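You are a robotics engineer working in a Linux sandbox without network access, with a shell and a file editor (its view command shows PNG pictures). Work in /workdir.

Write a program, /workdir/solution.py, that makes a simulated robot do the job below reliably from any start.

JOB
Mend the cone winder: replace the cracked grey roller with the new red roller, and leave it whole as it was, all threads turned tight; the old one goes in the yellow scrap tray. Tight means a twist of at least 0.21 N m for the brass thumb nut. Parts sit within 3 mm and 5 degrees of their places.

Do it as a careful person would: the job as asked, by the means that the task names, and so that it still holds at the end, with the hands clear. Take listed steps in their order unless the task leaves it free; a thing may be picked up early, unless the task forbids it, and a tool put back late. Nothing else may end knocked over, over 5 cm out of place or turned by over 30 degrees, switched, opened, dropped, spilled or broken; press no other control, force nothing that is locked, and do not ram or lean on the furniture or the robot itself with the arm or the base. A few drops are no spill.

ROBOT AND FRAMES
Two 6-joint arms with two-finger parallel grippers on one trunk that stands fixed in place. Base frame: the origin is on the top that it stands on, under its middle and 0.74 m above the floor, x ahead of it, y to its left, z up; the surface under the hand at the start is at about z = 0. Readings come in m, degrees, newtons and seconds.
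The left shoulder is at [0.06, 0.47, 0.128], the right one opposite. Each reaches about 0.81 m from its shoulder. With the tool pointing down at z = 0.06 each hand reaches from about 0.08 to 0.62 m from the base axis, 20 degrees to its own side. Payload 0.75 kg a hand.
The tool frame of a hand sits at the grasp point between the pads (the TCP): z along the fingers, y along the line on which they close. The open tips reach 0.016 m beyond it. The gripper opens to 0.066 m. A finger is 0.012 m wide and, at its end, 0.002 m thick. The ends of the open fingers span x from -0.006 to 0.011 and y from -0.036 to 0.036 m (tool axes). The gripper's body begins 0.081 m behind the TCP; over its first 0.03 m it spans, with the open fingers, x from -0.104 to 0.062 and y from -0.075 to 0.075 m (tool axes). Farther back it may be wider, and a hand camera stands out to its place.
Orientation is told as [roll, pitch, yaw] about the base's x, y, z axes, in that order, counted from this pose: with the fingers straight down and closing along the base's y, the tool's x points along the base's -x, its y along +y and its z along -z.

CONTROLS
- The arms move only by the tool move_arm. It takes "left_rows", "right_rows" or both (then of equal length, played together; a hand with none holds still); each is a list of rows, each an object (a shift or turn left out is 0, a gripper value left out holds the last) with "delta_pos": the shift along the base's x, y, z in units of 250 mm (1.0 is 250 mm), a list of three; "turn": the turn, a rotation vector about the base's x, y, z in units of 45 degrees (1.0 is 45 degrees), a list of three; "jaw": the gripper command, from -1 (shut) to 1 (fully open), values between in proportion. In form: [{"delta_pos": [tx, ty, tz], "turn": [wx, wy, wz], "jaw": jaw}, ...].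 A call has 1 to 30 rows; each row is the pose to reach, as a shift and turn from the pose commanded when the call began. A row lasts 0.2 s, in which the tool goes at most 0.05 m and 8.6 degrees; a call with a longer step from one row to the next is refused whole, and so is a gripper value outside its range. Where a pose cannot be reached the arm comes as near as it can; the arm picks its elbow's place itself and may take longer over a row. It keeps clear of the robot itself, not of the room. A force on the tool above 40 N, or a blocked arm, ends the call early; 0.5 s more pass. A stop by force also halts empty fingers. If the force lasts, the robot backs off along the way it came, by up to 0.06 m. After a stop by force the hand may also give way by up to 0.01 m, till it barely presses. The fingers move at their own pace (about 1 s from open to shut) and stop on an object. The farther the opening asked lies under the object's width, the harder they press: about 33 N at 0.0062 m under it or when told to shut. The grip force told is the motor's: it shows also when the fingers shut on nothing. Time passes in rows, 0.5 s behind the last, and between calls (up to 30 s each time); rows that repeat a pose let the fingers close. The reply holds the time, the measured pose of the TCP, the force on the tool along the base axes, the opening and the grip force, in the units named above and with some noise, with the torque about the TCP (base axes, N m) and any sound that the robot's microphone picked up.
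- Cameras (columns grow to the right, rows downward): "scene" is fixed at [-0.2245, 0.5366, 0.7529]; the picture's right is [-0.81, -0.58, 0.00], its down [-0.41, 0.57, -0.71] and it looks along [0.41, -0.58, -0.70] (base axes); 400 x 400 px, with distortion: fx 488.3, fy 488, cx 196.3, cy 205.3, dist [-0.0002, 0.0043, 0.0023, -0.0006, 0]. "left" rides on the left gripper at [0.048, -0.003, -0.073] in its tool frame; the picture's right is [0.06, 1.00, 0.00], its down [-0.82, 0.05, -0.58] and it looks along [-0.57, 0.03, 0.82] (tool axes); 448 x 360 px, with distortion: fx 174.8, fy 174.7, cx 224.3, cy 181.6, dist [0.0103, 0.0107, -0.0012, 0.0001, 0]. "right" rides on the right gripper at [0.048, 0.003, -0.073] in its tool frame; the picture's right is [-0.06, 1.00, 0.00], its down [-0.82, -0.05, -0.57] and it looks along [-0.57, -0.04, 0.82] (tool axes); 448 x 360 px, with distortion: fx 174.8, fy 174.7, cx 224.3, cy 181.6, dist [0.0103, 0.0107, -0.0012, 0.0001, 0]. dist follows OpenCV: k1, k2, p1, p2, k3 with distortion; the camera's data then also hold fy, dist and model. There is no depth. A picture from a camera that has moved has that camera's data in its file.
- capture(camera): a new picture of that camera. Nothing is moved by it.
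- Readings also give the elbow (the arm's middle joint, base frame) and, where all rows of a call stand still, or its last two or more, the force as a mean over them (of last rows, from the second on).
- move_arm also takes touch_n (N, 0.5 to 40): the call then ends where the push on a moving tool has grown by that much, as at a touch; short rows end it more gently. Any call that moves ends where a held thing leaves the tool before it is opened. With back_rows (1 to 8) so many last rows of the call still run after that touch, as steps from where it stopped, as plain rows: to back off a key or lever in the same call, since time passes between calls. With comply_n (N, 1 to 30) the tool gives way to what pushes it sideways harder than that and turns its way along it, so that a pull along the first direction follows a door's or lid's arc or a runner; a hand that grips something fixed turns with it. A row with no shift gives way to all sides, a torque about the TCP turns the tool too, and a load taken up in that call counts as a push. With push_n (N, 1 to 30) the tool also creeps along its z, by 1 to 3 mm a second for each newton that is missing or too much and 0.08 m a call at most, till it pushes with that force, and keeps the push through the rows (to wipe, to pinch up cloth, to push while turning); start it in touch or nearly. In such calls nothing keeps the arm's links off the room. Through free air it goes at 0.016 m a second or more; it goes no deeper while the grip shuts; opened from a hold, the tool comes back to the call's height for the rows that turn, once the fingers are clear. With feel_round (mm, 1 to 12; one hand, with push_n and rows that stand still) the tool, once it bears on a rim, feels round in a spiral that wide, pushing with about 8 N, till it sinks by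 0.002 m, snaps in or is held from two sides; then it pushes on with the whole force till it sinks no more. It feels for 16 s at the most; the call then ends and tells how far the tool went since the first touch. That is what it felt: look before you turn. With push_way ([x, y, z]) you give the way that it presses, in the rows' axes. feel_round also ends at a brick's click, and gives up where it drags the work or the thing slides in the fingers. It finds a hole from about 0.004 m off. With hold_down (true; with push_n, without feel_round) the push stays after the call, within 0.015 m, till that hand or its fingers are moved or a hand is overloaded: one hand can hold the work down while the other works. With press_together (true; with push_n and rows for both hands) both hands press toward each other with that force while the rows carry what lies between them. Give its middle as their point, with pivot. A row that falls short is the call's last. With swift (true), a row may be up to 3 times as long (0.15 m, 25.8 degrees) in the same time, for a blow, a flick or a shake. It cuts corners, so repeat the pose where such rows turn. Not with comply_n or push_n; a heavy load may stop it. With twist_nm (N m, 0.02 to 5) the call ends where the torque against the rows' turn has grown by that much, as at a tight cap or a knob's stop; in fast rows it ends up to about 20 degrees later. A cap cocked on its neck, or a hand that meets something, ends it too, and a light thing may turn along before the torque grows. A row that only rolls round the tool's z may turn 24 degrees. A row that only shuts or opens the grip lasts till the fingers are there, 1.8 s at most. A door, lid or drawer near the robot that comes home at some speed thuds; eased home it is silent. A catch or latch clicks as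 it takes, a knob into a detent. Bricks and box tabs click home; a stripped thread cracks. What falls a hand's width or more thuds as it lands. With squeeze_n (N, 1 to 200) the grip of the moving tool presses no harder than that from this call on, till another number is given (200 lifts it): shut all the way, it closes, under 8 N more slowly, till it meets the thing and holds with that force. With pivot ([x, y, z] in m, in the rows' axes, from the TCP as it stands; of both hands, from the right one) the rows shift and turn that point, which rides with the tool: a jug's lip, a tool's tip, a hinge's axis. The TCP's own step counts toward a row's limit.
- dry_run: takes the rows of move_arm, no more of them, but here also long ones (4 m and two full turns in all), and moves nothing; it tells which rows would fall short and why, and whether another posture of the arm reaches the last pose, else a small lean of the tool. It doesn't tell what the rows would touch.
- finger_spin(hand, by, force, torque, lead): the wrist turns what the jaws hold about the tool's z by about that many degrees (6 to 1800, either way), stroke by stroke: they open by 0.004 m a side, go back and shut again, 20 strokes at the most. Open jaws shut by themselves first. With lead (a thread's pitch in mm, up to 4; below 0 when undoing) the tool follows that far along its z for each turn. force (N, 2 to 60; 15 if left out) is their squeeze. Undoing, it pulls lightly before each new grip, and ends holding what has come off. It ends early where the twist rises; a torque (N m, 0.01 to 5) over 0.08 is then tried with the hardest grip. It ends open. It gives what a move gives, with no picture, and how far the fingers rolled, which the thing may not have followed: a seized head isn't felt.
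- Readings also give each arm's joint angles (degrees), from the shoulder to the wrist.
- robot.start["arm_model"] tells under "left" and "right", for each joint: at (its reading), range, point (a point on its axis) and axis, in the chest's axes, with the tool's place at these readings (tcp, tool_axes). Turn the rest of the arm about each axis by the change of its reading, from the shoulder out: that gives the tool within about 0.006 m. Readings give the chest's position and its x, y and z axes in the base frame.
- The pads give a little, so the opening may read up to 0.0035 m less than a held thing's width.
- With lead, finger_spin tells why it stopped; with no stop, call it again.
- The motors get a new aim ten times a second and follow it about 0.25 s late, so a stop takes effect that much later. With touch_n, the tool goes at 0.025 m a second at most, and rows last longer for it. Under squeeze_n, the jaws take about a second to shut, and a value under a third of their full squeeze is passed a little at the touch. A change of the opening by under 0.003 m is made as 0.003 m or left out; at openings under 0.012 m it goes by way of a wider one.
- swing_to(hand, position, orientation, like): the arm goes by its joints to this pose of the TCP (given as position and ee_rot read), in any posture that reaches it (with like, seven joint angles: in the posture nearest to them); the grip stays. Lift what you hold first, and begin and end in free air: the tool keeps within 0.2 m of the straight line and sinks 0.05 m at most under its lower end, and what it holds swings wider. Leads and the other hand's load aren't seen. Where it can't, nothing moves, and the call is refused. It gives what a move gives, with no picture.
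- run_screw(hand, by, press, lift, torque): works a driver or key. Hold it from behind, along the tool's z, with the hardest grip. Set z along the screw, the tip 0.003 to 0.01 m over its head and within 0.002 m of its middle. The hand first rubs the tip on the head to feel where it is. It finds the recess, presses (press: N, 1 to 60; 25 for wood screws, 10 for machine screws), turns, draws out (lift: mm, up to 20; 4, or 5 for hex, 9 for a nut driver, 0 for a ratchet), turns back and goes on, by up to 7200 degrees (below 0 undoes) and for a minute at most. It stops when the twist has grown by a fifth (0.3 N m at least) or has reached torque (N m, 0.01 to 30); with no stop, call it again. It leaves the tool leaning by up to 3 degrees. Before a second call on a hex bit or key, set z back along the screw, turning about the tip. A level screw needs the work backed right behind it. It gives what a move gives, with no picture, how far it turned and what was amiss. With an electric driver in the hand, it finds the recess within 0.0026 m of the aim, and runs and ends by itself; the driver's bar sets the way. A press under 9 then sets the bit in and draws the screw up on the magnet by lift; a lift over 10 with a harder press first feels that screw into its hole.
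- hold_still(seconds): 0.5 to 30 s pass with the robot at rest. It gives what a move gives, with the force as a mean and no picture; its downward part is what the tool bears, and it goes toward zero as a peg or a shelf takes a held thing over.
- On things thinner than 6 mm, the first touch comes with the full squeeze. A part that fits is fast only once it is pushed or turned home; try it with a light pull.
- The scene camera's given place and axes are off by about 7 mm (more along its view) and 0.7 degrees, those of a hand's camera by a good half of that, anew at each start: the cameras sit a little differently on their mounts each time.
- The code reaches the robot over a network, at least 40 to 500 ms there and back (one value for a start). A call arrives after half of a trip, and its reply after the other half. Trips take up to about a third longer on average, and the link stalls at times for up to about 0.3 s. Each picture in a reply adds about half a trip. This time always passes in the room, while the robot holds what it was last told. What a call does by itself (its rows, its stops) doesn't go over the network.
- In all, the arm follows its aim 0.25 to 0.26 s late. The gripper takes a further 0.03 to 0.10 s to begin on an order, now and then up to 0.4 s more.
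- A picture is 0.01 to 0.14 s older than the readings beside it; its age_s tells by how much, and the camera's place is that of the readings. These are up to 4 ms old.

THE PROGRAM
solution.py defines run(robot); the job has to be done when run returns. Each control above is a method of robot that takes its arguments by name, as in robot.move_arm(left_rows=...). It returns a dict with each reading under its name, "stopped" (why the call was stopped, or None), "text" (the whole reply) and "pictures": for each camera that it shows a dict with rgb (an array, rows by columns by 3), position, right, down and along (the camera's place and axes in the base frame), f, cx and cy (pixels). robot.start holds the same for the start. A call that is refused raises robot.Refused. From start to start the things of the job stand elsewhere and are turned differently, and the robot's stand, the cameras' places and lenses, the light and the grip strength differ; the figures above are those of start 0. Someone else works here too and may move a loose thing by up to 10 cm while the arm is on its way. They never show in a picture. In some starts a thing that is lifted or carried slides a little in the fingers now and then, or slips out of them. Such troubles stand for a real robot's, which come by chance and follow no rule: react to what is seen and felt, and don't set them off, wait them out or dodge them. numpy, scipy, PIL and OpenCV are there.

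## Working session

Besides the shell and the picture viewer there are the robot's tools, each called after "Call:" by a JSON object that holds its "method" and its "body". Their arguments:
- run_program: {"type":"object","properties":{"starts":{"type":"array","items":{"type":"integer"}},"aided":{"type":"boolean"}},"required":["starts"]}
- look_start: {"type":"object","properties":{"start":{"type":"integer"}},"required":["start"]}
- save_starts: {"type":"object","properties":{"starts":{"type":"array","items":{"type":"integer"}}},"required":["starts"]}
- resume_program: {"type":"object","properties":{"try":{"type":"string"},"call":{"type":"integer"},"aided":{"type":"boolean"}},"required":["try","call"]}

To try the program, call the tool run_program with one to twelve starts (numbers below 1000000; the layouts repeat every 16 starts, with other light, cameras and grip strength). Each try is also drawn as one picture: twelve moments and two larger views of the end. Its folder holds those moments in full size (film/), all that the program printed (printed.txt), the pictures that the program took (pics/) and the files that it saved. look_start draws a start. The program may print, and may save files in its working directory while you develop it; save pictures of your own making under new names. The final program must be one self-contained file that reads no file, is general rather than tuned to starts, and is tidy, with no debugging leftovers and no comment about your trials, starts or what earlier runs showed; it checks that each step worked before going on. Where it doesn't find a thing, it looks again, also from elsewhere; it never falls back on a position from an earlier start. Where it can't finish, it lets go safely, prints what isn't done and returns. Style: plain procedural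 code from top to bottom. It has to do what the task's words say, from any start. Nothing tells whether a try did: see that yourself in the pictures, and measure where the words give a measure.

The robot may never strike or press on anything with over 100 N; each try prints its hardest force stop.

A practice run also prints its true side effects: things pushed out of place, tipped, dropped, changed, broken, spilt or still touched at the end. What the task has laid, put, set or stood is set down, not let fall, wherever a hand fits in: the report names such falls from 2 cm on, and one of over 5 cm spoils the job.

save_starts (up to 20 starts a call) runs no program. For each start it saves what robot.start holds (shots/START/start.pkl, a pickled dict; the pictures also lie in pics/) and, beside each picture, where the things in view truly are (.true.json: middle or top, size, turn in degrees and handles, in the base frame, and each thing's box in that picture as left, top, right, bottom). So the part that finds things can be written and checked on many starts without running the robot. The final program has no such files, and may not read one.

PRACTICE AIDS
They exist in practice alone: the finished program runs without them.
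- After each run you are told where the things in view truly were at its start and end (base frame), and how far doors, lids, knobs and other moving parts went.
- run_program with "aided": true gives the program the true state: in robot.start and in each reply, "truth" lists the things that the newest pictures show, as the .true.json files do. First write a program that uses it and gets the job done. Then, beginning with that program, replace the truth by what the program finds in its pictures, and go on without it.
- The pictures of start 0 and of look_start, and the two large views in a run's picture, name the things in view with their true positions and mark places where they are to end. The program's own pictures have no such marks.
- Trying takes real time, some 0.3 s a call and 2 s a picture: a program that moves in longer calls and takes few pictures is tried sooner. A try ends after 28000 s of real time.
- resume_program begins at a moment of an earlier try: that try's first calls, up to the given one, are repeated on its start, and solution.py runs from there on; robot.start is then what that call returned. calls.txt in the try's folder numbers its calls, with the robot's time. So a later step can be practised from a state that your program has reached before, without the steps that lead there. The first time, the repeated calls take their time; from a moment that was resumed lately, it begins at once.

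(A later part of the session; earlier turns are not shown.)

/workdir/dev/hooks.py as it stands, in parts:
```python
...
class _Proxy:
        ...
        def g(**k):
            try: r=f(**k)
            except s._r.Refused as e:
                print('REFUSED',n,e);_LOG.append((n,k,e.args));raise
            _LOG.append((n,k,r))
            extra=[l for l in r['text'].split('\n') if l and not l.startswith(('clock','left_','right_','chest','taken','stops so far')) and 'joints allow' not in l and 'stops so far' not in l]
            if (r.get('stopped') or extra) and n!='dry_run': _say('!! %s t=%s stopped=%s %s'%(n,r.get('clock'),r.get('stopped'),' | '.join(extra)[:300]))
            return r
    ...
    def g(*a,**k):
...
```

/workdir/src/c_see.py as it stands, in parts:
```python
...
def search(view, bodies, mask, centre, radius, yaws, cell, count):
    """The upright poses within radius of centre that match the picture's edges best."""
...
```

```bash
cd /workdir && awk '$1>=1185' runs/057_start36/trace.txt | cut -c1-175 | grep -v "settle" | head -90
```

```text
1187    dip 9.5 -> [0.7 -0.7 11.2 | -0.1 -0.7 -0.1] w 33.8 F [ -2 -11   8] b 9.8 Tz 0.02
1188    look f480 0.98/160 W [183.3 -35.5 -0.3 | -0.0 0.0 -94.7] held 0.86/131 grip [3.3 -0.2 -1.3 | -0.2 -4.4 -0.2] seat [0.9 -0.6 11.2 | -0.1 -0.7 -0.1]
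1189    dip -2.8 -> [0.7 -0.4 12.5 | -0.0 -0.9 0.0] w 33.8 F [ 2  9 -4] b 0.0 Tz 0.04
1190    look f482 0.98/157 W [183.3 -35.5 0.2 | -0.0 0.0 -94.7] held 0.83/127 grip [3.3 -0.2 -1.2 | -0.2 -4.4 -0.2] seat [0.7 -0.5 12.1 | -0.1 -1.0 0.0]
1199    dip 8.8 -> [-0.3 -0.6 10.8 | 0.0 0.1 0.1] w 33.8 F [ -4 -14   8] b 10.5 Tz -0.05
1200    look f484 0.99/196 W [183.3 -35.3 -0.1 | 0.0 0.1 -94.8] held 0.85/126 grip [4.9 -0.3 -1.1 | -0.2 -6.4 -0.2] seat [1.1 -0.6 11.1 | 0.1 -1.7 0.1]
1201    dip -2.9 -> [1.1 -1.5 13.7 | 0.1 -2.0 0.2] w 33.8 F [ 6 24  3] b -0.8 Tz 0.00
1202    look f486 0.99/191 W [183.3 -35.3 0.1 | -0.0 0.1 -94.7] held 0.86/129 grip [4.8 -0.2 -1.1 | -0.2 -6.3 -0.2] seat [1.0 -1.4 13.5 | 0.1 -1.9 0.2]
1211    dip 10.5 -> [-0.6 -0.6 11.0 | 0.2 0.2 0.3] w 33.8 F [ -4 -16   7] b 10.6 Tz 0.01
1212    grip True f489 0.71/104 [6.2 -0.3 -0.7 | -0.2 -8.1 -0.2]
1212    look f490 0.98/212 W [183.5 -35.4 0.3 | -0.1 0.1 -94.7] held 0.71/104 grip [6.2 -0.3 -0.7 | -0.2 -8.1 -0.2] seat [1.0 -0.3 10.9 | 0.1 -1.6 0.3]
1213    dip -3.1 -> [1.2 -0.1 12.6 | 0.2 -1.8 0.3] w 33.8 F [ 4 15 -3] b -1.5 Tz 0.04
1214    look f492 0.98/210 W [183.2 -35.3 0.1 | -0.1 0.1 -94.7] held 0.77/113 grip [6.0 -0.2 -0.7 | -0.2 -7.9 -0.2] seat [0.8 -0.4 12.8 | 0.2 -1.6 0.2]
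1223    dip 9.2 -> [-0.4 -0.6 10.8 | 0.0 0.2 0.3] w 33.8 F [ -5 -15   8] b 11.2 Tz -0.03
1224    look f494 0.99/218 W [183.3 -35.3 0.0 | -0.1 0.2 -94.8] held 0.80/117 grip [6.7 -0.3 -0.6 | -0.2 -8.7 -0.2] seat [0.4 -0.4 10.9 | -0.0 -0.6 0.4]
1225    dip -3.1 -> [1.1 -0.2 12.4 | 0.1 -0.8 0.3] w 33.8 F [ 1  9 -4] b 0.0 Tz -0.01
1226    look f496 0.99/212 W [183.5 -35.3 0.4 | -0.1 0.1 -94.8] held 0.86/126 grip [6.5 -0.3 -0.6 | -0.2 -8.5 -0.2] seat [0.8 -0.0 12.0 | 0.1 -0.6 0.4]
1235    dip 8.9 -> [-0.4 -0.2 11.1 | -0.1 -0.2 -0.0] w 33.8 F [ -4 -14   7] b 9.8 Tz 0.05
1236    look f498 0.99/213 W [183.2 -35.6 0.2 | -0.1 0.2 -94.8] held 0.81/116 grip [7.9 -0.3 -0.3 | -0.3 -10.3 -0.2] seat [1.5 -0.4 11.4 | -0.2 -2.0 0.0]
1237    dip -2.6 -> [1.5 -0.3 12.3 | -0.2 -2.2 0.0] w 33.8 F [ 6 19 -1] b -1.9 Tz -0.01
1238    look f500 0.97/211 W [183.2 -35.4 0.3 | -0.1 0.2 -94.8] held 0.80/118 grip [7.8 -0.3 -0.4 | -0.3 -10.1 -0.1] seat [1.2 -0.4 12.2 | -0.2 -2.0 -0.0]
1247    dip 9.9 -> [-0.9 -1.0 11.6 | -0.2 -0.2 0.1] w 33.8 F [-3 -9  8] b 8.5 Tz 0.02
1248    look f502 0.99/217 W [183.2 -35.2 0.3 | -0.1 0.2 -94.8] held 0.82/117 grip [10.3 -0.3 0.5 | -0.3 -13.3 -0.1] seat [1.4 -0.9 12.1 | -0.3 -3.4 0.2]
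1250    slide True [-0.3 0.7 -0.7 | 0.3 -0.1 0.1] w 33.8 F [ -3 -17  -8] b 0.0 Tz 0.03
1251    grip True f505 0.73/104 [11.8 -0.3 1.1 | -0.3 -15.2 -0.1]
1251    look f506 0.91/192 W [183.1 -35.6 0.6 | -0.2 0.1 -94.9] held 0.73/104 grip [11.8 -0.3 1.1 | -0.3 -15.2 -0.1] seat [1.3 -0.4 14.6 | -0.0 -1.6 -0.1]
1260    dip 10.8 -> [-1.0 -0.6 12.0 | -0.1 0.4 -0.1] w 33.8 F [ -4 -16   7] b 11.0 Tz -0.01
1261    look f508 0.89/185 W [183.4 -35.3 0.3 | -0.2 0.1 -94.9] held 0.78/108 grip [14.5 -0.3 1.0 | -0.4 -18.4 -0.1] seat [1.3 -0.4 11.4 | -0.1 -2.9 -0.0]
1262    dip -2.6 -> [1.7 -0.2 12.9 | -0.1 -3.2 -0.1] w 33.8 F [ 5 18 -2] b -1.4 Tz -0.04
1263    grip True f511 0.71/96 [14.2 -0.3 1.0 | -0.4 -18.0 -0.1]
1263    look f512 0.89/185 W [183.2 -35.4 0.4 | -0.2 0.1 -94.9] held 0.71/96 grip [14.2 -0.3 1.0 | -0.4 -18.0 -0.1] seat [1.5 -0.4 12.9 | -0.0 -2.7 -0.1]
1272    dip 9.8 -> [-1.1 -0.4 11.1 | 0.0 0.3 0.2] w 33.8 F [ -4 -17   6] b 10.4 Tz 0.02
1273    grip False f515 0.57/68 [14.2 -0.3 1.0 | -0.4 -18.0 -0.1]
1273    look f516 0.86/177 W [183.5 -35.4 0.5 | -0.2 0.1 -94.9] held 0.57/68 grip [14.2 -0.3 1.0 | -0.4 -18.0 -0.1] seat [-1.1 -0.2 11.0 | 0.1 0.3 0.3]
1274    dip -3.0 -> [-0.8 -0.1 12.2 | 0.2 0.1 0.2] w 33.8 F [ 0  6 -6] b 0.0 Tz -0.01
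1275    grip False f519 0.39/58 [14.2 -0.3 1.0 | -0.4 -18.0 -0.1]
1275    look f520 0.87/175 W [183.3 -35.4 0.6 | -0.2 0.1 -94.9] held 0.39/58 grip [14.2 -0.3 1.0 | -0.4 -18.0 -0.1] seat [-0.8 -0.3 12.1 | 0.1 0.1 0.2]
1284    dip 11.3 -> [-1.6 -0.4 11.3 | 0.1 0.8 0.1] w 33.6 F [ 1  6 17] b 12.7 Tz 0.00
1285    grip False f523 0.45/66 [14.2 -0.3 1.0 | -0.4 -18.0 -0.1]
1285    look f524 0.85/170 W [183.5 -35.2 0.4 | -0.2 0.1 -94.9] held 0.45/66 grip [14.2 -0.3 1.0 | -0.4 -18.0 -0.1] seat [-1.8 -0.3 11.5 | 0.2 0.7 0.1]
1286    dip -2.5 -> [-2.0 -0.1 13.4 | 0.3 0.6 0.1] w 33.8 F [ 3 14 -3] b -0.2 Tz -0.06
1287    grip True f527 0.66/73 [16.4 -3.1 7.3 | -3.0 -23.2 -0.6]
1287    look f528 0.86/173 W [183.5 -35.1 0.5 | -0.1 0.1 -94.9] held 0.66/73 grip [16.4 -3.1 7.3 | -3.0 -23.2 -0.6] seat [2.1 -3.0 18.4 | -2.4 -4.5 0.1]
1296    dip 13.4 -> [-0.2 -2.4 16.1 | -0.5 -0.1 -0.2] w 33.6 F [-1 -5 16] b 15.9 Tz 0.00
1297    grip True f531 0.77/86 [15.2 -3.1 6.6 | -3.0 -23.2 -0.6]
1297    look f532 0.97/181 W [183.2 -35.4 0.6 | -0.2 0.1 -94.9] held 0.77/86 grip [15.2 -3.1 6.6 | -3.0 -23.2 -0.6] seat [-1.3 -2.6 15.9 | -0.5 -0.1 -0.2]
1299    slide False [-2.4 1.5 -2.0 | -0.1 0.5 0.2] w 33.8 F [ 8 24 12] b 6.7 Tz 0.05
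1300    grip True f535 0.75/85 [14.9 -3.1 6.5 | -3.0 -22.9 -0.6]
1300    look f536 0.96/182 W [183.2 -35.4 0.7 | -0.2 0.1 -94.9] held 0.75/85 grip [14.9 -3.1 6.5 | -3.0 -22.9 -0.6] seat [-1.6 -2.4 16.0 | -0.5 0.1 -0.2]
1309    dip 13.2 -> [-1.7 -2.3 16.0 | -0.5 0.3 -0.5] w 33.6 F [ -4 -15  13] b 16.8 Tz 0.04
1310    grip True f539 0.77/85 [14.7 -3.0 6.4 | -3.1 -22.7 -0.6]
1310    look f540 0.99/181 W [183.4 -35.3 0.5 | -0.2 0.0 -94.9] held 0.77/85 grip [14.7 -3.0 6.4 | -3.1 -22.7 -0.6] seat [-2.1 -2.1 16.2 | -0.5 0.5 -0.5]
1311    slide False [-1.9 1.6 -2.3 | 0.3 0.2 0.2] w 33.8 F [ 9 26 12] b 7.9 Tz 0.03
1312    grip True f543 0.74/82 [14.5 -3.0 6.4 | -3.1 -22.3 -0.6]
1312    look f544 0.98/181 W [183.3 -35.4 0.8 | -0.2 0.1 -94.9] held 0.74/82 grip [14.5 -3.0 6.4 | -3.1 -22.3 -0.6] seat [-1.5 -2.1 16.1 | -0.3 0.7 -0.2]
1321    dip 12.8 -> [-0.9 -2.0 15.8 | -0.3 0.6 -0.4] w 33.8 F [-3 -9 13] b 13.8 Tz -0.03
1322    grip True f547 0.59/85 [14.1 -3.0 6.4 | -3.2 -21.8 -0.6]
1322    look f548 0.98/184 W [183.3 -35.3 0.6 | -0.2 0.1 -94.9] held 0.59/85 grip [14.1 -3.0 6.4 | -3.2 -21.8 -0.6] seat [-1.4 -2.0 16.1 | -0.3 1.2 -0.4]
1325    slide False [-1.9 1.4 -2.1 | -0.1 0.4 0.3] w 33.8 F [ 9 27 13] b 9.4 Tz 0.06
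1326    grip True f551 0.56/72 [13.6 -3.0 6.2 | -3.2 -21.3 -0.6]
1326    look f552 0.97/182 W [183.3 -35.3 0.8 | -0.2 0.1 -94.9] held 0.56/72 grip [13.6 -3.0 6.2 | -3.2 -21.3 -0.6] seat [-1.7 -2.0 16.0 | -0.5 0.2 -0.3]
1335    dip 13.0 -> [-1.0 -1.9 15.8 | -0.3 0.5 -0.4] w 33.8 F [ 0  1 18] b 15.1 Tz -0.01
1336    grip False f555 0.49/68 [13.6 -3.0 6.2 | -3.2 -21.3 -0.6]
1336    look f556 0.97/181 W [183.3 -35.2 0.5 | -0.2 0.1 -94.9] held 0.49/68 grip [13.6 -3.0 6.2 | -3.2 -21.3 -0.6] seat [-1.1 -1.9 16.1 | -0.3 0.5 -0.4]
1337    slide False [-1.6 1.5 -2.1 | 0.2 0.3 0.3] w 33.8 F [ 8 27 14] b 10.0 Tz -0.01
1338    grip False f559 0.48/68 [13.6 -3.0 6.2 | -3.2 -21.3 -0.6]
1338    look f560 0.96/181 W [183.5 -35.2 0.7 | -0.2 0.1 -94.9] held 0.48/68 grip [13.6 -3.0 6.2 | -3.2 -21.3 -0.6] seat [-1.3 -1.6 16.0 | -0.3 0.1 -0.3]
1347    dip 15.8 -> [-2.0 -1.8 15.7 | -0.3 0.7 -0.5] w 33.8 F [ -5 -17  10] b 14.3 Tz 0.02
1348    grip True f563 0.66/85 [13.1 -2.9 6.0 | -3.3 -21.1 -0.7]
1348    look f564 0.99/184 W [183.2 -35.5 0.5 | -0.2 0.1 -94.9] held 0.66/85 grip [13.1 -2.9 6.0 | -3.3 -21.1 -0.7] seat [-2.3 -1.9 15.8 | -0.4 1.0 -0.5]
1350    slide False [-1.6 0.5 -2.0 | -0.1 0.3 0.2] w 33.8 F [ -4 -22   2] b 5.7 Tz 0.04
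1351    grip False f567 0.59/64 [13.1 -2.9 6.0 | -3.3 -21.1 -0.7]
1351    look f568 0.97/185 W [183.2 -35.4 0.5 | -0.2 0.1 -94.9] held 0.59/64 grip [13.1 -2.9 6.0 | -3.3 -21.1 -0.7] seat [-0.4 -1.6 16.1 | -0.3 -0.1 -0.2]
1360    dip 13.6 -> [-1.1 -1.8 16.0 | -0.1 0.8 -0.2] w 33.8 F [ -5 -18  10] b 15.0 Tz 0.03
1361    grip False f571 0.49/70 [13.1 -2.9 6.0 | -3.3 -21.1 -0.7]
1361    look f572 0.98/183 W [183.3 -35.2 0.6 | -0.2 0.1 -94.9] held 0.49/70 grip [13.1 -2.9 6.0 | -3.3 -21.1 -0.7] seat [-1.3 -1.7 15.9 | -0.1 0.8 -0.1]
1361    XX pass_tip: the core does not go on
1361 recover ['core']
1361  draw_off 
1366   slide True [-0.5 -1.8 -1.0 | -0.7 0.0 -0.1] w 33.8 F [ -6 -23  -9] b 0.0 Tz 0.00
1367   grip False f575 0.54/57 [13.1 -2.9 6.0 | -3.3 -21.1 -0.7]
1367   XX look: the core is not to be seen in the hand
1367 recover ['core']
1368  carried at 111
1369  grip False f578 0.38/43 [13.1 -2.9 6.0 | -3.3 -21.1 -0.7]
1369  XX look: the core is not to be seen in the hand
1370  carried at 185
1372  carried at 108
1372 refit ['core']
1373  grip False f587 0.45/64 [13.1 -2.9 6.0 | -3.3 -21.1 -0.7]
```

```bash
cd /workdir && for r in runs/057_start3[2-9] runs/042_*; do echo $r; awk '/^ *[0-9]+ (refit|screw_on)/{n=$3 $4} /dip/{printf "%s:%s(%s) ", n, $7, $(NF-2)} END{print ""}' $r/trace.txt | sed "s/[]['\[]//g" | cut -c1-700; done
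```

```text
runs/057_start32
redroller:72.5(0.0) bar:17.5(0.0) bar:19.7(0.0) bar:8.5(0.0) bar:9.9(0.0) bar:-0.6(0.0) farnut:5.1(4.9) nearnut:9.9(7.8) nearnut:15.2(-0.9) nearnut:5.3(5.3) core:32.0(0.1) core:0.6(0.0) 
runs/057_start33
redroller:72.7(0.0) bar:19.3(0.0) bar:20.2(-1.2) bar:11.3(0.0) bar:0.7(0.0) farnut:5.3(2.9) nearnut:5.2(4.4) core:38.0(0.0) core:9.3(5.6) core:12.8(-1.0) core:4.4(0.0) 
runs/057_start34
redroller:72.4(0.0) bar:19.2(0.0) bar:19.8(-1.5) bar:9.4(0.3) bar:10.6(-1.2) bar:1.8(0.0) farnut:5.3(3.2) nearnut:5.8(10.1) core:34.3(0.0) core:5.1(0.6) 
runs/057_start35
redroller:83.3(16.7) redroller:83.3(16.5) redroller:72.2(0.0) redroller:74.3(0.8) redroller:74.3(0.0) bar:18.3(0.0) bar:20.5(-1.6) bar:11.1(0.0) bar:1.5(0.0) farnut:5.8(3.4) nearnut:5.7(4.6) core:33.8(0.0) core:10.7(10.6) core:12.3(-0.5) core:11.3(10.5) core:13.5(-0.7) core:11.6(11.8) core:13.3(-1.3) core:11.1(10.9) core:12.4(-1.7) core:11.2(11.4) core:14.4(-1.6) core:11.1(11.5) core:12.6(-0.7) core:4.1(1.7) 
runs/057_start36
redroller:71.1(0.0) bar:25.6(7.8) bar:30.0(-0.9) bar:25.2(7.3) bar:29.0(-0.4) bar:25.3(9.4) bar:29.1(0.0) bar:25.2(7.3) bar:31.1(-0.7) bar:19.5(0.0) bar:20.4(-0.7) bar:10.0(0.4) bar:2.0(0.0) farnut:5.7(2.9) nearnut:4.6(5.0) core:34.1(0.1) core:11.0(12.0) core:12.9(-1.0) core:11.2(9.8) core:12.5(0.0) core:10.8(10.5) core:13.7(-0.8) core:11.0(10.6) core:12.6(-1.5) core:10.8(11.2) core:12.4(0.0) core:11.1(9.8) core:12.3(-1.9) core:11.6(8.5) core:12.0(11.0) core:12.9(-1.4) core:11.1(10.4) core:12.2(0.0) core:11.3(12.7) core:13.4(-0.2) core:16.1(15.9) core:16.0(16.8) core:15.8(13.8) core:15.8(15.1) core:15.7(14.3) core:16.0(15.0) core:34.2(0.0) core:1.9(0.0) 
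runs/057_start37
redroller:72.5(0.0) bar:17.8(0.5) bar:21.8(-0.2) bar:11.4(0.0) bar:0.1(0.0) farnut:4.9(1.5) nearnut:8.8(5.5) nearnut:13.8(-1.1) nearnut:4.4(4.4) core:35.2(0.0) core:9.2(5.5) core:13.8(-1.8) core:4.0(0.0) 
runs/057_start38
redroller:82.3(16.0) redroller:82.1(-2.3) redroller:73.2(0.0) bar:18.3(0.6) bar:18.7(-0.7) bar:10.9(0.0) bar:7.6(12.1) bar:8.7(-2.2) bar:1.5(2.1) farnut:9.2(7.9) farnut:13.6(-1.3) farnut:7.0(0.0) nearnut:9.4(11.6) nearnut:11.1(-2.8) nearnut:5.2(4.4) core:36.4(0.0) core:4.2(0.0) 
runs/057_start39
redroller:74.6(0.0) bar:19.1(0.0) bar:21.3(-0.0) bar:12.1(0.0) bar:3.7(2.0) farnut:5.9(3.4) nearnut:6.8(7.2) core:34.4(0.0) core:4.7(0.0) 
runs/042_start22
redroller:72.0(0.0) bar:26.2(10.0) bar:28.8(-2.2) bar:25.0(8.6) bar:29.0(-2.1) bar:25.1(8.1) bar:28.7(-1.9) bar:24.8(8.4) bar:28.6(-2.4) bar:25.4(7.7) bar:28.9(-1.8) bar:25.0(6.1) bar:29.8(-1.7) bar:25.1(7.1) bar:30.7(-2.3) bar:25.8(8.0) bar:29.4(-1.0) bar:25.3(7.8) bar:29.2(-2.0) bar:25.2(6.7) bar:28.2(-1.9) bar:24.8(6.3) bar:28.4(-1.8) bar:25.4(9.2) bar:29.0(-1.9) bar:25.0(7.3) bar:28.9(-2.5) bar:25.3(7.5) bar:18.5(0.0) bar:19.7(-0.4) bar:11.2(0.0) bar:3.8(7.4) farnut:5.6(4.8) nearnut:9.1(8.6) nearnut:11.1(-1.3) nearnut:9.3(8.2) nearnut:12.3(-2.3) nearnut:5.3(4.8) core:34.6(1.1) core:2.5(0.0) 
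runs/042_start30
redroller:70.8(0.0) bar:19.6(0.0) bar:19.4(-2.4) bar:11.3(0.6) bar:0.3(0.0) farnut:5.7(4.1) nearnut:5.0(5.4) core:35.4(0.0) core:3.2(0.3) 
runs/042_start31
redroller:73.0(0.0) bar:17.3(0.4) bar:20.0(-1.0) bar:10.9(0.6) bar:10.2(-0.6) bar:0.1(0.0) farnut:5.2(5.2) nearnut:5.1(5.1) core:35.1(0.0) core:3.0(0.0) 
```

```bash
cd /workdir; awk '$1>=1150 && $1<=1188' runs/057_start36/trace.txt | cut -c1-175; echo; n=$(grep -n "refit \['core" runs/057_start35/trace.txt | head -1 | cut -d: -f1); tail -n +$n runs/057_start35/trace.txt | cut -c1-175 | grep -v loose | sed 's/W \[[^]]*\]//'; grep -l feel_round runs/*/calls.txt | head
```

```text
1150    slide True [1.5 -3.1 -0.9 | 0.0 0.1 0.2] w 33.8 F [ 7 23  3] b -2.1 Tz -0.02
1151    look f470 0.98/129 W [183.7 -35.7 -0.9 | -0.0 0.0 -95.1] held 0.90/142 grip [-0.5 -0.0 -1.1 | 0.0 0.0 -0.2] seat [3.0 1.8 47.3 | -0.0 -0.0 -0.1]
1159    settle True [0.5 -1.6 -0.7 | 0.1 -0.2 0.4]
1160    dip 10.7 -> [0.8 0.8 34.1 | 0.4 1.5 -0.4] w 33.8 F [1 1 6] b 0.1 Tz 0.01
1161    look f472 0.99/133 W [183.6 -35.7 -0.9 | 0.1 0.0 -95.0] held 0.92/144 grip [-0.5 -0.1 -1.1 | 0.0 0.1 -0.2] seat [0.8 0.5 34.1 | 0.5 1.5 -0.5]
1161   pass_tip 
1165    slide True [-0.6 1.3 1.5 | 0.2 0.1 -0.0] w 33.8 F [ -1 -10   0] b 0.0 Tz 0.01
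1166    look f474 0.98/132 W [183.3 -35.4 -0.4 | 0.1 0.0 -95.0] held 0.86/132 grip [2.4 -0.1 -1.2 | -0.1 -3.5 -0.2] seat [1.5 -1.0 11.9 | -0.2 -3.3 0.1]
1174    settle True [-0.5 0.2 0.0 | 0.3 -0.1 0.1]
1175    dip 10.0 -> [-0.4 -0.6 11.0 | 0.2 0.5 -0.1] w 33.8 F [ -5 -15   9] b 12.0 Tz -0.01
1176    look f476 0.98/164 W [183.3 -35.3 -0.3 | -0.0 0.0 -94.7] held 0.83/124 grip [3.1 -0.2 -1.2 | -0.1 -4.2 -0.2] seat [0.1 -0.6 10.8 | 0.0 -0.3 -0.4]
1177    dip -3.2 -> [0.3 -0.5 12.9 | 0.0 -0.6 -0.4] w 33.8 F [ 3 16 -1] b -1.0 Tz 0.01
1178    look f478 0.99/167 W [183.3 -35.4 -0.2 | -0.0 0.0 -94.7] held 0.86/128 grip [3.2 -0.2 -1.2 | -0.1 -4.3 -0.2] seat [0.5 -0.6 12.8 | 0.0 -0.7 -0.4]
1186    settle True [-1.0 0.0 0.5 | -0.7 0.1 0.0]
1187    dip 9.5 -> [0.7 -0.7 11.2 | -0.1 -0.7 -0.1] w 33.8 F [ -2 -11   8] b 9.8 Tz 0.02
1188    look f480 0.98/160 W [183.3 -35.5 -0.3 | -0.0 0.0 -94.7] held 0.86/131 grip [3.3 -0.2 -1.3 | -0.2 -4.4 -0.2] seat [0.9 -0.6 11.2 | -0.1 -0.7 -0.1]

1224 refit ['core']
1224  take_from_table ['core']
1224   locate ['core']
1224    close_in ['core']
1240   slide True [0.3 -0.5 -0.9 | -0.1 0.3 -0.0] w 55.0 F [ 8 -1  3] b 0.0 Tz 0.00
1241   settle True [0.2 -0.3 -0.0 | -0.0 0.5 0.0]
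1244  grip True f561 0.95/138 [1.1 0.1 -0.4 | 0.5 0.4 -0.0]
1244  put_on 
1247   carried at 106
1248   look f563 1.00/158  held 0.88/126 grip [1.1 0.1 -0.5 | 0.5 0.4 0.0] seat [-1.2 -1.0 51.1 | 0.2 0.7 -0.2]
1248   pass_tip 
1249    slide True [1.6 -0.9 0.5 | 0.2 0.1 -0.2] w 33.9 F [ 3 17  3] b -0.8 Tz -0.06
1250    look f565 1.00/137  held 0.92/133 grip [1.1 0.1 -0.5 | 0.6 0.4 0.0] seat [1.4 1.6 45.3 | 0.0 0.2 0.2]
1258    settle True [-1.1 -1.1 -0.7 | 0.1 0.0 -0.0]
1259    dip 10.7 -> [-0.7 -0.0 33.8 | 0.7 2.1 0.1] w 33.9 F [ -2 -12  -4] b 0.0 Tz 0.03
1260    look f567 1.00/159  held 0.92/133 grip [1.1 0.1 -0.5 | 0.6 0.4 0.0] seat [-0.9 -0.0 33.6 | 0.6 2.1 0.0]
1260   pass_tip 
1265    slide True [-0.0 0.6 -0.6 | 0.2 -0.0 -0.1] w 33.9 F [ -1 -15  -3] b 1.5 Tz 0.07
1266    look f569 1.00/136  held 0.94/134 grip [4.4 -0.1 -0.7 | 0.4 -3.7 0.0] seat [3.0 -0.1 14.1 | -0.1 -3.8 0.2]
1271    settle True [-0.0 0.3 -0.8 | 0.2 -0.1 0.0]
1272    dip 10.8 -> [0.7 -0.3 10.7 | 0.5 0.7 -0.0] w 33.9 F [ -2 -10   9] b 10.6 Tz 0.00
1273    look f571 1.00/210  held 0.88/125 grip [6.2 -0.0 -0.1 | 0.4 -6.0 -0.0] seat [2.4 -0.3 10.9 | 0.4 -1.7 -0.3]
1274    dip -3.1 -> [2.0 0.4 12.3 | 0.5 -1.6 -0.3] w 33.9 F [ 1  4 -7] b -0.5 Tz 0.04
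1275    look f573 1.00/207  held 0.88/123 grip [6.1 -0.1 -0.1 | 0.3 -5.8 -0.0] seat [1.7 0.3 12.7 | 0.5 -1.4 -0.2]
1283    settle True [-0.3 -0.4 -2.1 | 0.1 0.0 0.1]
1284    dip 12.1 -> [-0.5 0.1 11.3 | 0.3 0.8 -0.1] w 33.9 F [ -3 -10   8] b 10.5 Tz 0.03
1285    look f575 1.00/211  held 0.87/120 grip [8.6 -0.2 0.4 | 0.3 -9.1 -0.0] seat [2.1 0.0 11.0 | 0.2 -2.4 -0.1]
1286    dip -3.0 -> [2.1 -0.1 13.5 | 0.2 -2.5 -0.1] w 33.9 F [ 3  7 -6] b -0.7 Tz 0.02
1287    look f577 1.00/207  held 0.85/118 grip [8.6 -0.1 0.3 | 0.3 -9.0 -0.0] seat [2.1 -0.3 14.0 | 0.2 -2.4 -0.1]
1295    settle True [-0.6 -0.7 -1.7 | -0.1 0.0 -0.1]
1296    dip 11.7 -> [-0.7 -0.4 11.6 | 0.3 0.5 0.1] w 33.9 F [-2 -8 11] b 11.8 Tz -0.03
1297    look f579 1.00/206  held 0.80/105 grip [11.7 -0.1 0.4 | 0.3 -12.7 -0.0] seat [2.6 -0.0 10.8 | 0.3 -3.2 0.0]
1298    dip -3.2 -> [2.6 0.2 13.3 | 0.2 -3.3 0.1] w 33.9 F [ 1  2 -9] b -1.3 Tz 0.08
1299    look f581 0.98/198  held 0.77/100 grip [11.7 -0.2 0.3 | 0.2 -12.6 -0.0] seat [2.5 0.1 13.6 | 0.1 -3.2 0.1]
1307    settle True [0.6 -0.6 -1.6 | -0.0 -0.1 0.0]
1308    dip 11.6 -> [-0.8 -0.1 11.1 | 0.3 0.6 0.0] w 33.9 F [ -2 -10   9] b 10.9 Tz 0.03
1309    look f583 0.99/197  held 0.79/98 grip [14.6 -0.2 0.9 | 0.2 -16.4 -0.1] seat [2.2 -0.4 10.7 | 0.3 -3.1 0.0]
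1310    dip -3.3 -> [2.5 -0.2 12.4 | 0.3 -3.2 0.0] w 33.9 F [ 1  4 -8] b -1.7 Tz 0.08
1311    look f585 0.99/198  held 0.85/104 grip [14.7 -0.2 1.0 | 0.2 -16.6 -0.1] seat [2.4 0.1 13.0 | 0.3 -3.4 0.0]
1319    settle True [-0.1 -0.1 -0.8 | 0.1 0.0 0.1]
1320    dip 10.8 -> [-1.1 0.0 11.2 | 0.2 0.9 -0.2] w 33.8 F [ -2 -10   9] b 11.4 Tz 0.07
1321    look f587 1.00/191  held 0.77/93 grip [17.6 -0.2 2.0 | 0.2 -20.4 -0.1] seat [2.4 0.0 10.8 | 0.1 -2.9 -0.2]
1322    dip -3.2 -> [2.9 -0.0 14.4 | 0.1 -3.2 -0.2] w 33.9 F [ 3 10 -4] b -1.6 Tz 0.03
1323    look f589 1.00/188  held 0.77/93 grip [17.4 -0.2 2.0 | 0.1 -20.1 -0.1] seat [2.5 -0.2 14.7 | 0.1 -2.9 -0.2]
1331    settle True [-1.3 -0.4 -2.0 | 0.0 0.2 -0.1]
1332    dip 12.0 -> [-1.1 -0.7 11.1 | 0.0 1.0 0.1] w 33.8 F [ -2 -10   9] b 11.5 Tz 0.06
1333    grip True f592 0.53/69 [15.1 -0.2 1.9 | 0.1 -20.6 -0.1]
1333    look f593 1.00/180  held 0.53/69 grip [15.1 -0.2 1.9 | 0.1 -20.6 -0.1] seat [-2.9 -0.4 11.4 | -0.0 0.4 0.1]
1334    dip -2.6 -> [-2.9 -0.0 12.6 | -0.0 0.4 0.1] w 33.8 F [ 2  5 -7] b -0.7 Tz 0.08
1335    grip True f596 0.53/70 [13.2 -0.3 4.0 | 0.1 -20.6 -0.1]
1335    look f597 1.00/177  held 0.53/70 grip [13.2 -0.3 4.0 | 0.1 -20.6 -0.1] seat [-4.2 -0.1 15.7 | -0.0 0.4 0.1]
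1343    settle True [-0.3 1.2 -1.6 | -0.1 0.1 -0.0]
1344    dip 11.6 -> [-4.0 0.3 4.1 | 0.3 1.7 -0.1] w 33.8 F [ -1 -10   1] b 1.7 Tz 0.11
1345    grip False f600 0.41/54 [13.2 -0.3 4.0 | 0.1 -20.6 -0.1]
1345    look f601 1.00/183  held 0.41/54 grip [13.2 -0.3 4.0 | 0.1 -20.6 -0.1] seat [-3.6 0.1 3.7 | 0.3 1.6 -0.2]
1347   slide False [-0.2 2.3 -7.5 | 0.2 0.1 -0.1] w 33.8 F [ 2 14 11] b 9.7 Tz -0.10
1348   grip False f604 0.31/29 [13.2 -0.3 4.0 | 0.1 -20.6 -0.1]
1348   look f605 0.99/188  held 0.31/29 grip [13.2 -0.3 4.0 | 0.1 -20.6 -0.1] seat [-2.6 0.3 3.6 | -0.1 0.2 0.1]
1349   slide False [-0.2 1.4 -7.9 | 0.1 0.1 -0.0] w 33.8 F [ -4 -20   3] b 7.9 Tz 0.04
1350   grip False f608 0.29/28 [13.2 -0.3 4.0 | 0.1 -20.6 -0.1]
1350   look f609 0.98/187  held 0.29/28 grip [13.2 -0.3 4.0 | 0.1 -20.6 -0.1] seat [-1.4 -0.2 3.6 | -0.1 0.1 0.1]
1354  slide True [0.1 -0.4 -1.3 | 0.2 -0.0 0.1] w 50.8 F [ -1 -10  -5] b 0.0 Tz 0.07
1355  look f610 1.00/274 
1355  seat core f611 0.48/48 False
1355  XX refit: the core does not sit in its place
1355 recover ['core']
1358  look f612 1.00/252 
1360  look f613 1.00/275 
1360  seat core f619 0.78/93 [-0.2 0.2 1.1 | -0.3 -0.1 0.1]
1360 refit ['core']
1361  look f620 1.00/275 
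1361  seat core f621 0.83/99 [-0.2 0.3 1.0 | -0.3 -0.2 -0.0]
1361 retire 
```

```bash
cd /workdir && cat > dev/bias.py <<'E'
import re,sys,glob,numpy as np
np.set_printoptions(precision=1,suppress=True,linewidth=200)
def vals(l,key):
    m=re.search(key+r' \[([^\]]*)\]',l);return np.array([float(v) for v in m.group(1).replace('|',' ').split()]) if m else None
name=sys.argv[1];A=[];B=[]
for f in sys.argv[2:]:
    L=open(f+'/trace.txt').read().split('\n');cur=None;first=None;seq=[]
    for l in L:
        m=re.match(r" *\d+ (park|refit|screw_on|scrap) \['(.*)'\]",l)
        if m: cur=m.groups()
        if cur and cur[1]==name and ' held ' in l:
            if cur[0]=='park' and first is None: first=vals(l,'seat')
            if cur[0]!='park': seq.append((vals(l,'seat'),vals(l,'grip')))
    if not seq: continue
    s=' '.join('%.1f,%.1f,%.0f(%.1f/%.1f)'%(a[0],a[1],a[2],a[4],g[4]) for a,g in seq[2:6]+seq[-1:])
    print(f[5:],first[[0,1,2,4]] if first is not None else None,len(seq),s)
E
python3 dev/bias.py core runs/057_* runs/042_* runs/041_* runs/040_* runs/039_* 2>&1 | cut -c1-220
```

```text
057_start32 [ 0.7  0.  -0.4  0.2] 5 -0.4,0.3,32(0.4/-0.6) 1.3,0.0,15(-1.9/-2.5) 1.2,0.2,1(-1.3/-5.2) 1.2,0.2,1(-1.3/-5.2)
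057_start33 [-0.1 -0.5 -0.9 -0.1] 8 1.2,-0.4,38(0.9/0.7) -0.4,-0.3,14(0.2/1.0) 0.1,-1.2,9(0.9/1.7) 0.2,-1.1,13(0.9/2.2) 0.1,-0.6,-0(0.5/3.7)
057_start34 [ 0.8 -0.8 -0.3  0.3] 6 -0.3,0.6,34(1.3/0.4) 1.0,-0.7,13(-2.5/-2.2) 0.9,-0.3,5(-1.3/-3.9) 0.6,-0.9,-0(-0.2/-3.3) 0.6,-0.9,-0(-0.2/-3.3)
057_start35 [ 1.7 -0.3  0.3  0.2] 19 -0.9,-0.0,34(2.1/0.4) 3.0,-0.1,14(-3.8/-3.7) 2.4,-0.3,11(-1.7/-6.0) 1.7,0.3,13(-1.4/-5.8) -1.4,-0.2,4(0.1/-20.6)
057_start36 [ 0.6 -0.9  1.1  0.4] 41 0.8,0.5,34(1.5/0.1) 1.5,-1.0,12(-3.3/-3.5) 0.1,-0.6,11(-0.3/-4.2) 0.5,-0.6,13(-0.7/-4.3) 0.3,-0.6,1(0.8/-3.9)
057_start37 [-0.1 -0.1 -0.9  0.4] 8 0.3,-0.7,35(0.5/0.6) -0.3,-1.3,14(-0.1/0.4) 0.1,-1.6,9(-0.2/0.1) 0.5,-1.5,14(-0.1/0.8) 0.4,-1.8,-1(0.9/1.6)
057_start38 [-0.2  0.1 -0.1 -0.1] 6 -0.7,-1.2,36(1.6/1.1) -0.1,0.4,13(-1.7/-0.4) -0.6,0.0,4(0.8/-0.6) 0.1,-0.4,-0(0.3/-0.3) 0.1,-0.4,-0(0.3/-0.3)
057_start39 [-0.1 -0.5 -0.  -0. ] 6 -2.5,-0.3,34(2.2/0.0) -1.0,-0.2,15(0.2/0.1) -0.9,-0.3,5(0.5/-0.7) -0.6,-0.5,-0(0.5/0.0) -0.6,-0.5,-0(0.5/0.0)
042_start22 [ 0.8  0.   0.  -0.2] 6 -0.5,0.7,34(1.1/0.7) 0.3,0.2,12(-0.2/0.5) -0.0,0.6,2(-0.1/-0.8) 0.5,-0.1,-0(0.0/-0.2) 0.5,-0.1,-0(0.0/-0.2)
042_start30 [-0.4  0.   0.2  0.2] 6 -0.6,0.5,35(1.3/0.7) -1.3,0.5,12(0.5/0.7) -1.3,0.8,3(1.4/0.5) -0.7,0.8,0(0.3/1.3) -0.7,0.8,0(0.3/1.3)
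042_start31 [ 0.7 -0.3  0.6  0.1] 6 -0.8,-0.4,35(1.5/-0.3) -0.2,0.2,13(0.3/-0.4) -0.3,0.1,3(1.2/-0.6) 0.3,0.4,0(0.2/0.2) 0.3,0.4,0(0.2/0.2)
```

```bash
cd /workdir && python3 - <<'E'
import re,glob,numpy as np,collections
R=collections.defaultdict(list);T=collections.defaultdict(list)
for f in sorted(glob.glob('runs/0[2-5]*/trace.txt')):
    cur=None;seen=set();n=0
    for l in open(f):
        m=re.match(r" *\d+ (park|refit|screw_on|scrap) \['(.*)'\]",l)
        if m: cur=m.group(2)
        m=re.search(r'dip (\d\S*) -> \[(\S+) (\S+) (\S+) .* b (\S+)',l)
        if m and float(m.group(5))>6:
            z=float(m.group(4));key=(cur,int(round(z/8)))
            if key not in seen: seen.add(key);R[cur].append((z,f[5:-10]))
for k,v in R.items(): print(k,sorted(z for z,_ in v))
print(R['red roller'])
E
```

```text
core [9.2, 9.5, 10.3, 10.7, 10.9, 11.0, 12.0, 12.8]
near nut [4.9, 5.4, 5.8, 6.0, 6.2, 6.8, 9.0, 9.1, 9.4, 9.9, 11.2]
far nut [4.9, 5.6, 8.9, 9.0, 9.2, 9.3, 9.7]
bar [3.8, 6.5, 6.6, 6.8, 6.9, 7.6, 8.0, 24.7, 25.6, 26.2]
None [25.5, 26.6]
red roller [81.9, 82.3, 83.3]
[(81.9, '056_start28'), (83.3, '057_start35'), (82.3, '057_start38')]
```

```bash
cd /workdir && cat src/c_see.py | sed -n 1,253p; cat src/e_cal.py
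```

```text
# ---------------------------------------------------------------- outlines in pictures

def project(view, camera, points):
    pic = view.picture
    local = (np.asarray(points) - camera[:3, 3]) @ camera[:3, :3]
    depth = np.maximum(local[..., 2], MM)
    x, y = np.clip(local[..., 0] / depth, -3, 3), np.clip(local[..., 1] / depth, -3, 3)
    k1, k2, p1, p2, k3 = pic["dist"]
    r = x * x + y * y
    gain = 1 + r * (k1 + r * (k2 + r * k3))
    return np.stack([pic["cx"] + pic["f"] * (x * gain + 2 * p1 * x * y + p2 * (r + 2 * x * x)),
                     pic["cy"] + pic["fy"] * (y * gain + p1 * (r + 2 * y * y) + 2 * p2 * x * y)], -1)


def sample(image, pixels, outside=None):
    pixels = pixels.astype(np.float32)
    border = cv2.BORDER_REPLICATE if outside is None else cv2.BORDER_CONSTANT
    return cv2.remap(image, pixels[..., 0], pixels[..., 1], cv2.INTER_LINEAR, borderMode=border,
                     borderValue=outside or 0)


def profiles(view, pixels, normals, steps):
    """The colours along each normal, averaged a little along the edge."""
    along = normals[:, ::-1] * [1, -1]
    line = steps[None, :, None] * normals[:, None]
    return sum(sample(view.image, (pixels + side * along)[:, None] + line) for side in (-1, 0, 1)) / 3


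def find_edges(view, pixels, normals, tone, reach):
    """How far along each outward normal the tone ends, and how sharply."""
    steps = np.arange(-reach - 3, reach + 3.01, 0.5)
    light = np.log(profiles(view, pixels, normals, steps) + 12)
    slope = 2 * ndimage.gaussian_filter1d(light, 1.6, axis=1, order=1, mode="nearest")
    if tone == ANY:
        slope = np.linalg.norm(slope - 0.6 * slope.mean(2, keepdims=True), axis=2)
    else:
        slope = -slope @ np.array(tone)
    best = np.argmax(slope * np.exp(-0.5 * (steps / (1.2 * reach)) ** 2) * (np.abs(steps) <= reach), axis=1)
    offset, strength = steps[best], slope[np.arange(len(best)), best]
    for _ in range(2):
        colours = profiles(view, pixels + offset[:, None] * normals, normals, np.arange(-2.5, 2.51, 0.5)) ** 2.2
        outer = colours[:, -2:].mean(1)
        contrast = colours[:, :2].mean(1) - outer
        cover = ((colours[:, 2:-2] - outer[:, None]) * contrast[:, None]).sum((1, 2))
        offset = offset + np.clip(0.5 * cover / ((contrast ** 2).sum(1) + 1e-6) - 1.75, -0.6, 0.6)
    return offset, strength


def corners_of(*bodies):
    return np.vstack([ring for body in bodies for ring in (body.low, body.high)])


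def footprint(corners):
    """The outermost of these corners as seen from above, counter-clockwise."""
    return cv2.convexHull(np.float32(corners[:, :2]))[:, 0].astype(float)


def segments(body, eye):
    """The pairs of corners that make up a convex body's outline from this eye."""
    low, high = body.low, body.high
    n = len(low)
    i = np.arange(n)
    j = (i + 1) % n
    up = high.mean(0) - low.mean(0)
    side = (np.cross(low[j] - low, high - low) * (eye - low)).sum(1) > 0
    top, bottom = up @ (eye - high[0]) > 0, up @ (eye - low[0]) < 0
    kinds = {"t": np.c_[i + n, j + n][side != top], "b": np.c_[i, j][side != bottom],
             "s": np.c_[j, j + n][side != side[j]]}
    return np.vstack([kinds[kind] for kind in body.edges])


def outline(view, camera, body):
    """Evenly spread points of the body's outline, their pixels and outward normals."""
    corners = corners_of(body)
    seen = project(view, camera, corners)
    pairs = segments(body, camera[:3, 3])
    lengths = np.clip(np.linalg.norm(seen[pairs[:, 1]] - seen[pairs[:, 0]], axis=1), 1e-6, 500)
    ends = np.r_[0, np.cumsum(lengths)]
    marks = np.arange(1.25, ends[-1], 2.5)
    k = np.searchsorted(ends, marks) - 1
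    a, b = corners[pairs[k, 0]], corners[pairs[k, 1]]
    points = a + (b - a) * ((marks - ends[k]) / lengths[k])[:, None]
    pixels, normals = edge_normals(view, camera, points, b - a)
    inward = ((pixels - project(view, camera, corners.mean(0))) * normals).sum(1) < 0
    normals[inward] *= -1
    return points, pixels, normals


def edge_normals(view, camera, points, tangents):
    pixels = project(view, camera, points)
    normals = (project(view, camera, points + 1e-4 * tangents) - pixels)[:, ::-1] * [-1, 1]
    return pixels, normals / (np.linalg.norm(normals, axis=1)[:, None] + 1e-12)


def cover(mask, view, camera, corners, margin=2):
    hull = cv2.convexHull(np.round(project(view, camera, corners)).astype(np.int32))
    cv2.fillConvexPoly(mask, hull, 1)
    if margin:
        cv2.polylines(mask, [hull], True, 1, 2 * margin + 1)


def hidden(view, things=(), margin=2):
    """The pixels that the fingers, the picture's rim and these (bodies, pose) pairs hide."""
    mask = np.ones(view.image.shape[:2], np.uint8)
    mask[3:-3, 3:-3] = 0
    if view.tool is not None:
        for corners in finger_hulls(view.width):
            cover(mask, view, view.camera, apply(view.tool, corners), margin)
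    for bodies, pose in things:
        for body in bodies:
            cover(mask, view, view.camera, apply(pose, corners_of(body)), margin)
    return mask


def hues_of(view):
    """Each pixel's hue: the logarithms of red over green and of green over blue."""
    return -np.diff(np.log(cv2.GaussianBlur(view.image, (0, 0), 0.6) + 10))


def of_hue(view, hue):
    """The pixels that have this hue, or one that glare has paled."""
    hues, hue = hues_of(view), np.array(hue)
    depth = np.clip(hues @ hue / (hue @ hue), np.interp(view.image.max(2), [130, 240], [0.8, 0.3]), 1.1)
    return np.linalg.norm(hues - depth[..., None] * hue, axis=2) < 0.15 + 0.1 * depth * np.hypot(*hue)


def silhouette(view):
    """The view with all that isn't green table made plain light, which hides glints and shadows."""
    hues = hues_of(view)
    table = np.median(hues[(hues[..., 0] < -0.05) & (hues[..., 1] > 0)], axis=0)
    light = np.interp(np.linalg.norm(hues - table, axis=2), [0.13, 0.27], [100, 200])
    light = cv2.GaussianBlur(cv2.morphologyEx(np.float32(light), cv2.MORPH_CLOSE, np.ones((3, 3))), (0, 0), 0.7)
    return SimpleNamespace(**{**vars(view), "image": np.dstack([light] * 3)})


def filled_share(view, bodies, pose, mask, pixels):
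    """How much of what shows of the bodies is made up of these pixels."""
    inside = np.zeros_like(mask)
    for body in bodies:
        cover(inside, view, view.camera, apply(pose, corners_of(body)), 0)
    inside = inside > mask
    return (inside & pixels).sum() / max(inside.sum(), 1)


def is_free(mask, pixels):
    index = np.clip(np.round(pixels).astype(int), 0, [mask.shape[1] - 1, mask.shape[0] - 1])
    return mask[index[..., 1], index[..., 0]] == 0


def match_edges(view, bodies, pose, mask, reach):
    """Pairs the visible outlines of the bodies, listed front to back, with edges of the picture."""
    camera = inverse(pose) @ view.camera
    mask = mask.copy()
    found = [np.zeros((0, 8))]
    for body in bodies:
        if body.tone is not None and reach <= body.reach:
            points, pixels, normals = outline(view, camera, body)
            free = is_free(mask, pixels)
            if free.any():
                points, pixels, normals = points[free], pixels[free], normals[free]
                offset, strength = find_edges(view, pixels, normals, body.tone, reach)
                found.append(np.c_[points, pixels + offset[:, None] * normals, normals, strength > 0.025])
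        if body.hides:
            cover(mask, view, camera, corners_of(body))
    found = np.vstack(found)
    return found[found[:, 7] > 0, :7], len(found)


def edge_misses(view, camera, found):
    return ((project(view, camera, found[:, :3]) - found[:, 3:5]) * found[:, 5:7]).sum(1)


def fit(view, bodies, guess, sigma, mask, reaches, pivot=0.0):
    """Fits a thing's pose to the picture; sigma tells how far it may shift and turn about a point up its own axis."""
    def pose_at(y):
        return guess @ shift(0, 0, pivot) @ twist(y) @ shift(0, 0, -pivot)

    x, info, good, count = np.zeros(6), np.zeros((6, 6)), 0, 0
    for reach in reaches:
        found, count = match_edges(view, bodies, pose_at(x), mask, reach)
        if len(found) < 8:
            return SimpleNamespace(pose=guess, info=np.zeros((6, 6)), share=0.0, count=0)
        noise = max(1.0, reach / 2)

        def misses(y):
            return edge_misses(view, inverse(pose_at(y)) @ view.camera, found) / noise

        x, info = solve(misses, x, sigma, soft=0.45, rounds=2)
        good = int((np.abs(misses(x)) * noise < 0.7).sum())
    return SimpleNamespace(pose=pose_at(x), info=info, share=good / count, count=good)


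def plane_pixels(view, xs, ys, height):
    return project(view, view.camera, np.stack(np.meshgrid(xs, ys, [height], indexing="ij"), -1)[:, :, 0])


def edge_map(view, mask, xs, ys, height, tone):
    """The directions of the edges on a level plane: signed for a tone, else as doubled angles."""
    pixels = plane_pixels(view, xs, ys, height)
    light = cv2.GaussianBlur(np.log(sample(view.image, pixels) + 12), (0, 0), 1.2)
    dx, dy = np.gradient(light, axis=(0, 1))
    if tone == ANY:
        dx, dy = [d - 0.6 * d.mean(2, keepdims=True) for d in (dx, dy)]
        edges = ((dx + 1j * dy) ** 2).sum(2) / ((dx ** 2 + dy ** 2).sum(2) + 0.025 ** 2)
    else:
        edges = -(dx + 1j * dy) @ np.array(tone)
        edges /= np.hypot(np.abs(edges), 0.03)
    return edges * is_free(mask, pixels)


def level_rings(body):
    """The level rings that stand for a body in a search."""
    if np.ptp(body.high[:, 2]) > MM:
        ring = footprint(corners_of(body))
        return [np.c_[ring, np.full(len(ring), corners_of(body)[:, 2].mean())]]
    return [body.high, body.low] if body.high[0, 2] - body.low[0, 2] > 0.03 else [body.high]


def ring_marks(ring, cell):
    """Evenly spread points of a level ring and its outward normals, as complex numbers."""
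    corners = np.r_[ring, ring[:1]] @ [1, 1j, 0]
    ends = np.r_[0, np.cumsum(np.abs(np.diff(corners)))]
    marks = np.arange(cell / 2, ends[-1], cell)
    sides = np.diff(corners)[np.searchsorted(ends, marks) - 1]
    return np.interp(marks, ends, corners), -1j * sides / np.abs(sides)


def search(view, bodies, mask, centre, radius, yaws, cell, count):
    """The upright poses within radius of centre that match the picture's edges best."""
    outlined = [b for b in bodies if b.tone is not None and b.reach > 5]
    half = int(np.hypot(*corners_of(*outlined)[:, :2].T).max() / cell) + 2
    steps = np.arange(-half - int(radius / cell), half + int(radius / cell) + 1) * cell
    xs, ys = centre[0] + steps, centre[1] + steps
    scores = np.zeros((len(yaws), len(steps) - 2 * half, len(steps) - 2 * half))
    for body in outlined:
        for ring in level_rings(body):
            edges = edge_map(view, mask, xs, ys, centre[2] + ring[0, 2], body.tone)
            points, normals = ring_marks(ring, cell)
            for score, spin in zip(scores, np.exp(1j * np.array(yaws))):
                pattern = np.zeros((2 * half + 1, 2 * half + 1), complex)
                index = np.round(points * spin / cell) + half * (1 + 1j)
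                np.add.at(pattern, (index.real.astype(int), index.imag.astype(int)),
                          (normals * spin) ** (2 if body.tone == ANY else 1))
                for part in (np.real, np.imag):
                    score += cv2.matchTemplate(np.float32(part(edges)), np.float32(part(pattern)), cv2.TM_CCORR)
    poses = []
    for _ in range(count):
        k, i, j = np.unravel_index(scores.argmax(), scores.shape)
        poses.append(flat(xs[i + half], ys[j + half], yaws[k], centre[2]))
        scores[:, max(i - 5, 0):i + 6, max(j - 5, 0):j + 6] = -np.inf
    return poses


# ---------------------------------------------------------------- calibration

def fit_fingers(arm, views):
    """Finds where the camera sits on the hand from the fingers' edges; gives that and its information."""
    steps = np.arange(-13, 13.1, 1.0) * MM
    grid = np.stack(np.meshgrid(steps, steps, steps), -1).reshape(-1, 3)
    score = -0.02 * (grid ** 2).sum(1) / (8 * MM) ** 2
    for view in views:
        points, tangents = finger_edges(view.width)
        normals = edge_normals(view, arm.mount, points, tangents)[1]
        light = cv2.GaussianBlur(np.log(view.image.mean(2) + 20), (0, 0), 1.2)
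        pixels = project(view, arm.mount, points[None] - grid[:, None])
        slope = sum(sample(cv2.Sobel(light, -1, 1 - k, k), pixels) * normals[:, k] for k in (0, 1))
        score += np.clip(slope / 0.4, -0.3, 1).mean(1) / len(views)
    x = np.r_[grid[score.argmax()], 0, 0, 0]
    for reach in (3, 2, 2):
        founds = []
        for view in views:
            points, tangents = finger_edges(view.width)
            pixels, normals = edge_normals(view, moved(arm.mount, x), points, tangents)
            offset, strength = find_edges(view, pixels, normals, DARK, reach)
            keep = (strength > 0.06) & (np.abs(pixels - [224, 180]) < [218, 174]).all(1)
            founds.append(np.c_[points, pixels + offset[:, None] * normals, normals][keep])

        def misses(y):
            each = [edge_misses(v, moved(arm.mount, y), found) for v, found in zip(views, founds)]
            return np.concatenate(each) / np.sqrt(len(views))

        x, info = solve(misses, x, CAL_SIGMA[:6], soft=0.4 / np.sqrt(len(views)), rounds=2)
    return x, info


def calibrate(arm, views, fits, fingers):
    """Solves for the arm's calibration from sightings of the winder; gives the winder's pose and each misfit."""
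    slack = np.diag(np.r_[[0.4 * MM] * 3, [0.12 * DEG] * 3] ** 2)
    sights = []
    for view, found in zip(views, fits):
        seen = inverse(view.camera) @ found.pose
        spread = np.linalg.inv(found.info + np.eye(6)) + slack
        sights.append((view, seen, np.linalg.cholesky(np.linalg.inv(spread)).T))
    mount, mount_info = fingers
    mount_root = np.linalg.cholesky(np.linalg.inv(
        np.linalg.inv(mount_info + np.eye(6)) + np.diag(np.r_[[0.5 * MM] * 3, [0.2 * DEG] * 3] ** 2))).T

    def misses(x):
        out = [mount_root @ (x[:6] - mount)]
        for view, seen, root in sights:
            camera = forward(arm, view.q + bend(x, view.torque))[0] @ true_mount(arm, x)
            out.append(root @ gap(np.eye(4), inverse(flat(*x[18:])) @ camera @ seen))
        return np.concatenate(out)

    rough = [*fits[-1].pose[:2, 3], yaw_of(fits[-1].pose)]
    x = np.r_[mount, arm.cal[6:], rough]
    sigma, mean = np.r_[CAL_SIGMA, 1, 1, 1], np.r_[CAL_MEAN, rough]
    x = solve(misses, x, sigma, mean, rounds=2)[0]
    x = solve(misses, x, sigma, mean, soft=3, rounds=2)[0]
    arm.cal = x[:18]
    arm.pose = true_pose(arm, arm.q)
    return flat(*x[18:]), np.linalg.norm(misses(x).reshape(-1, 6), axis=1)
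```

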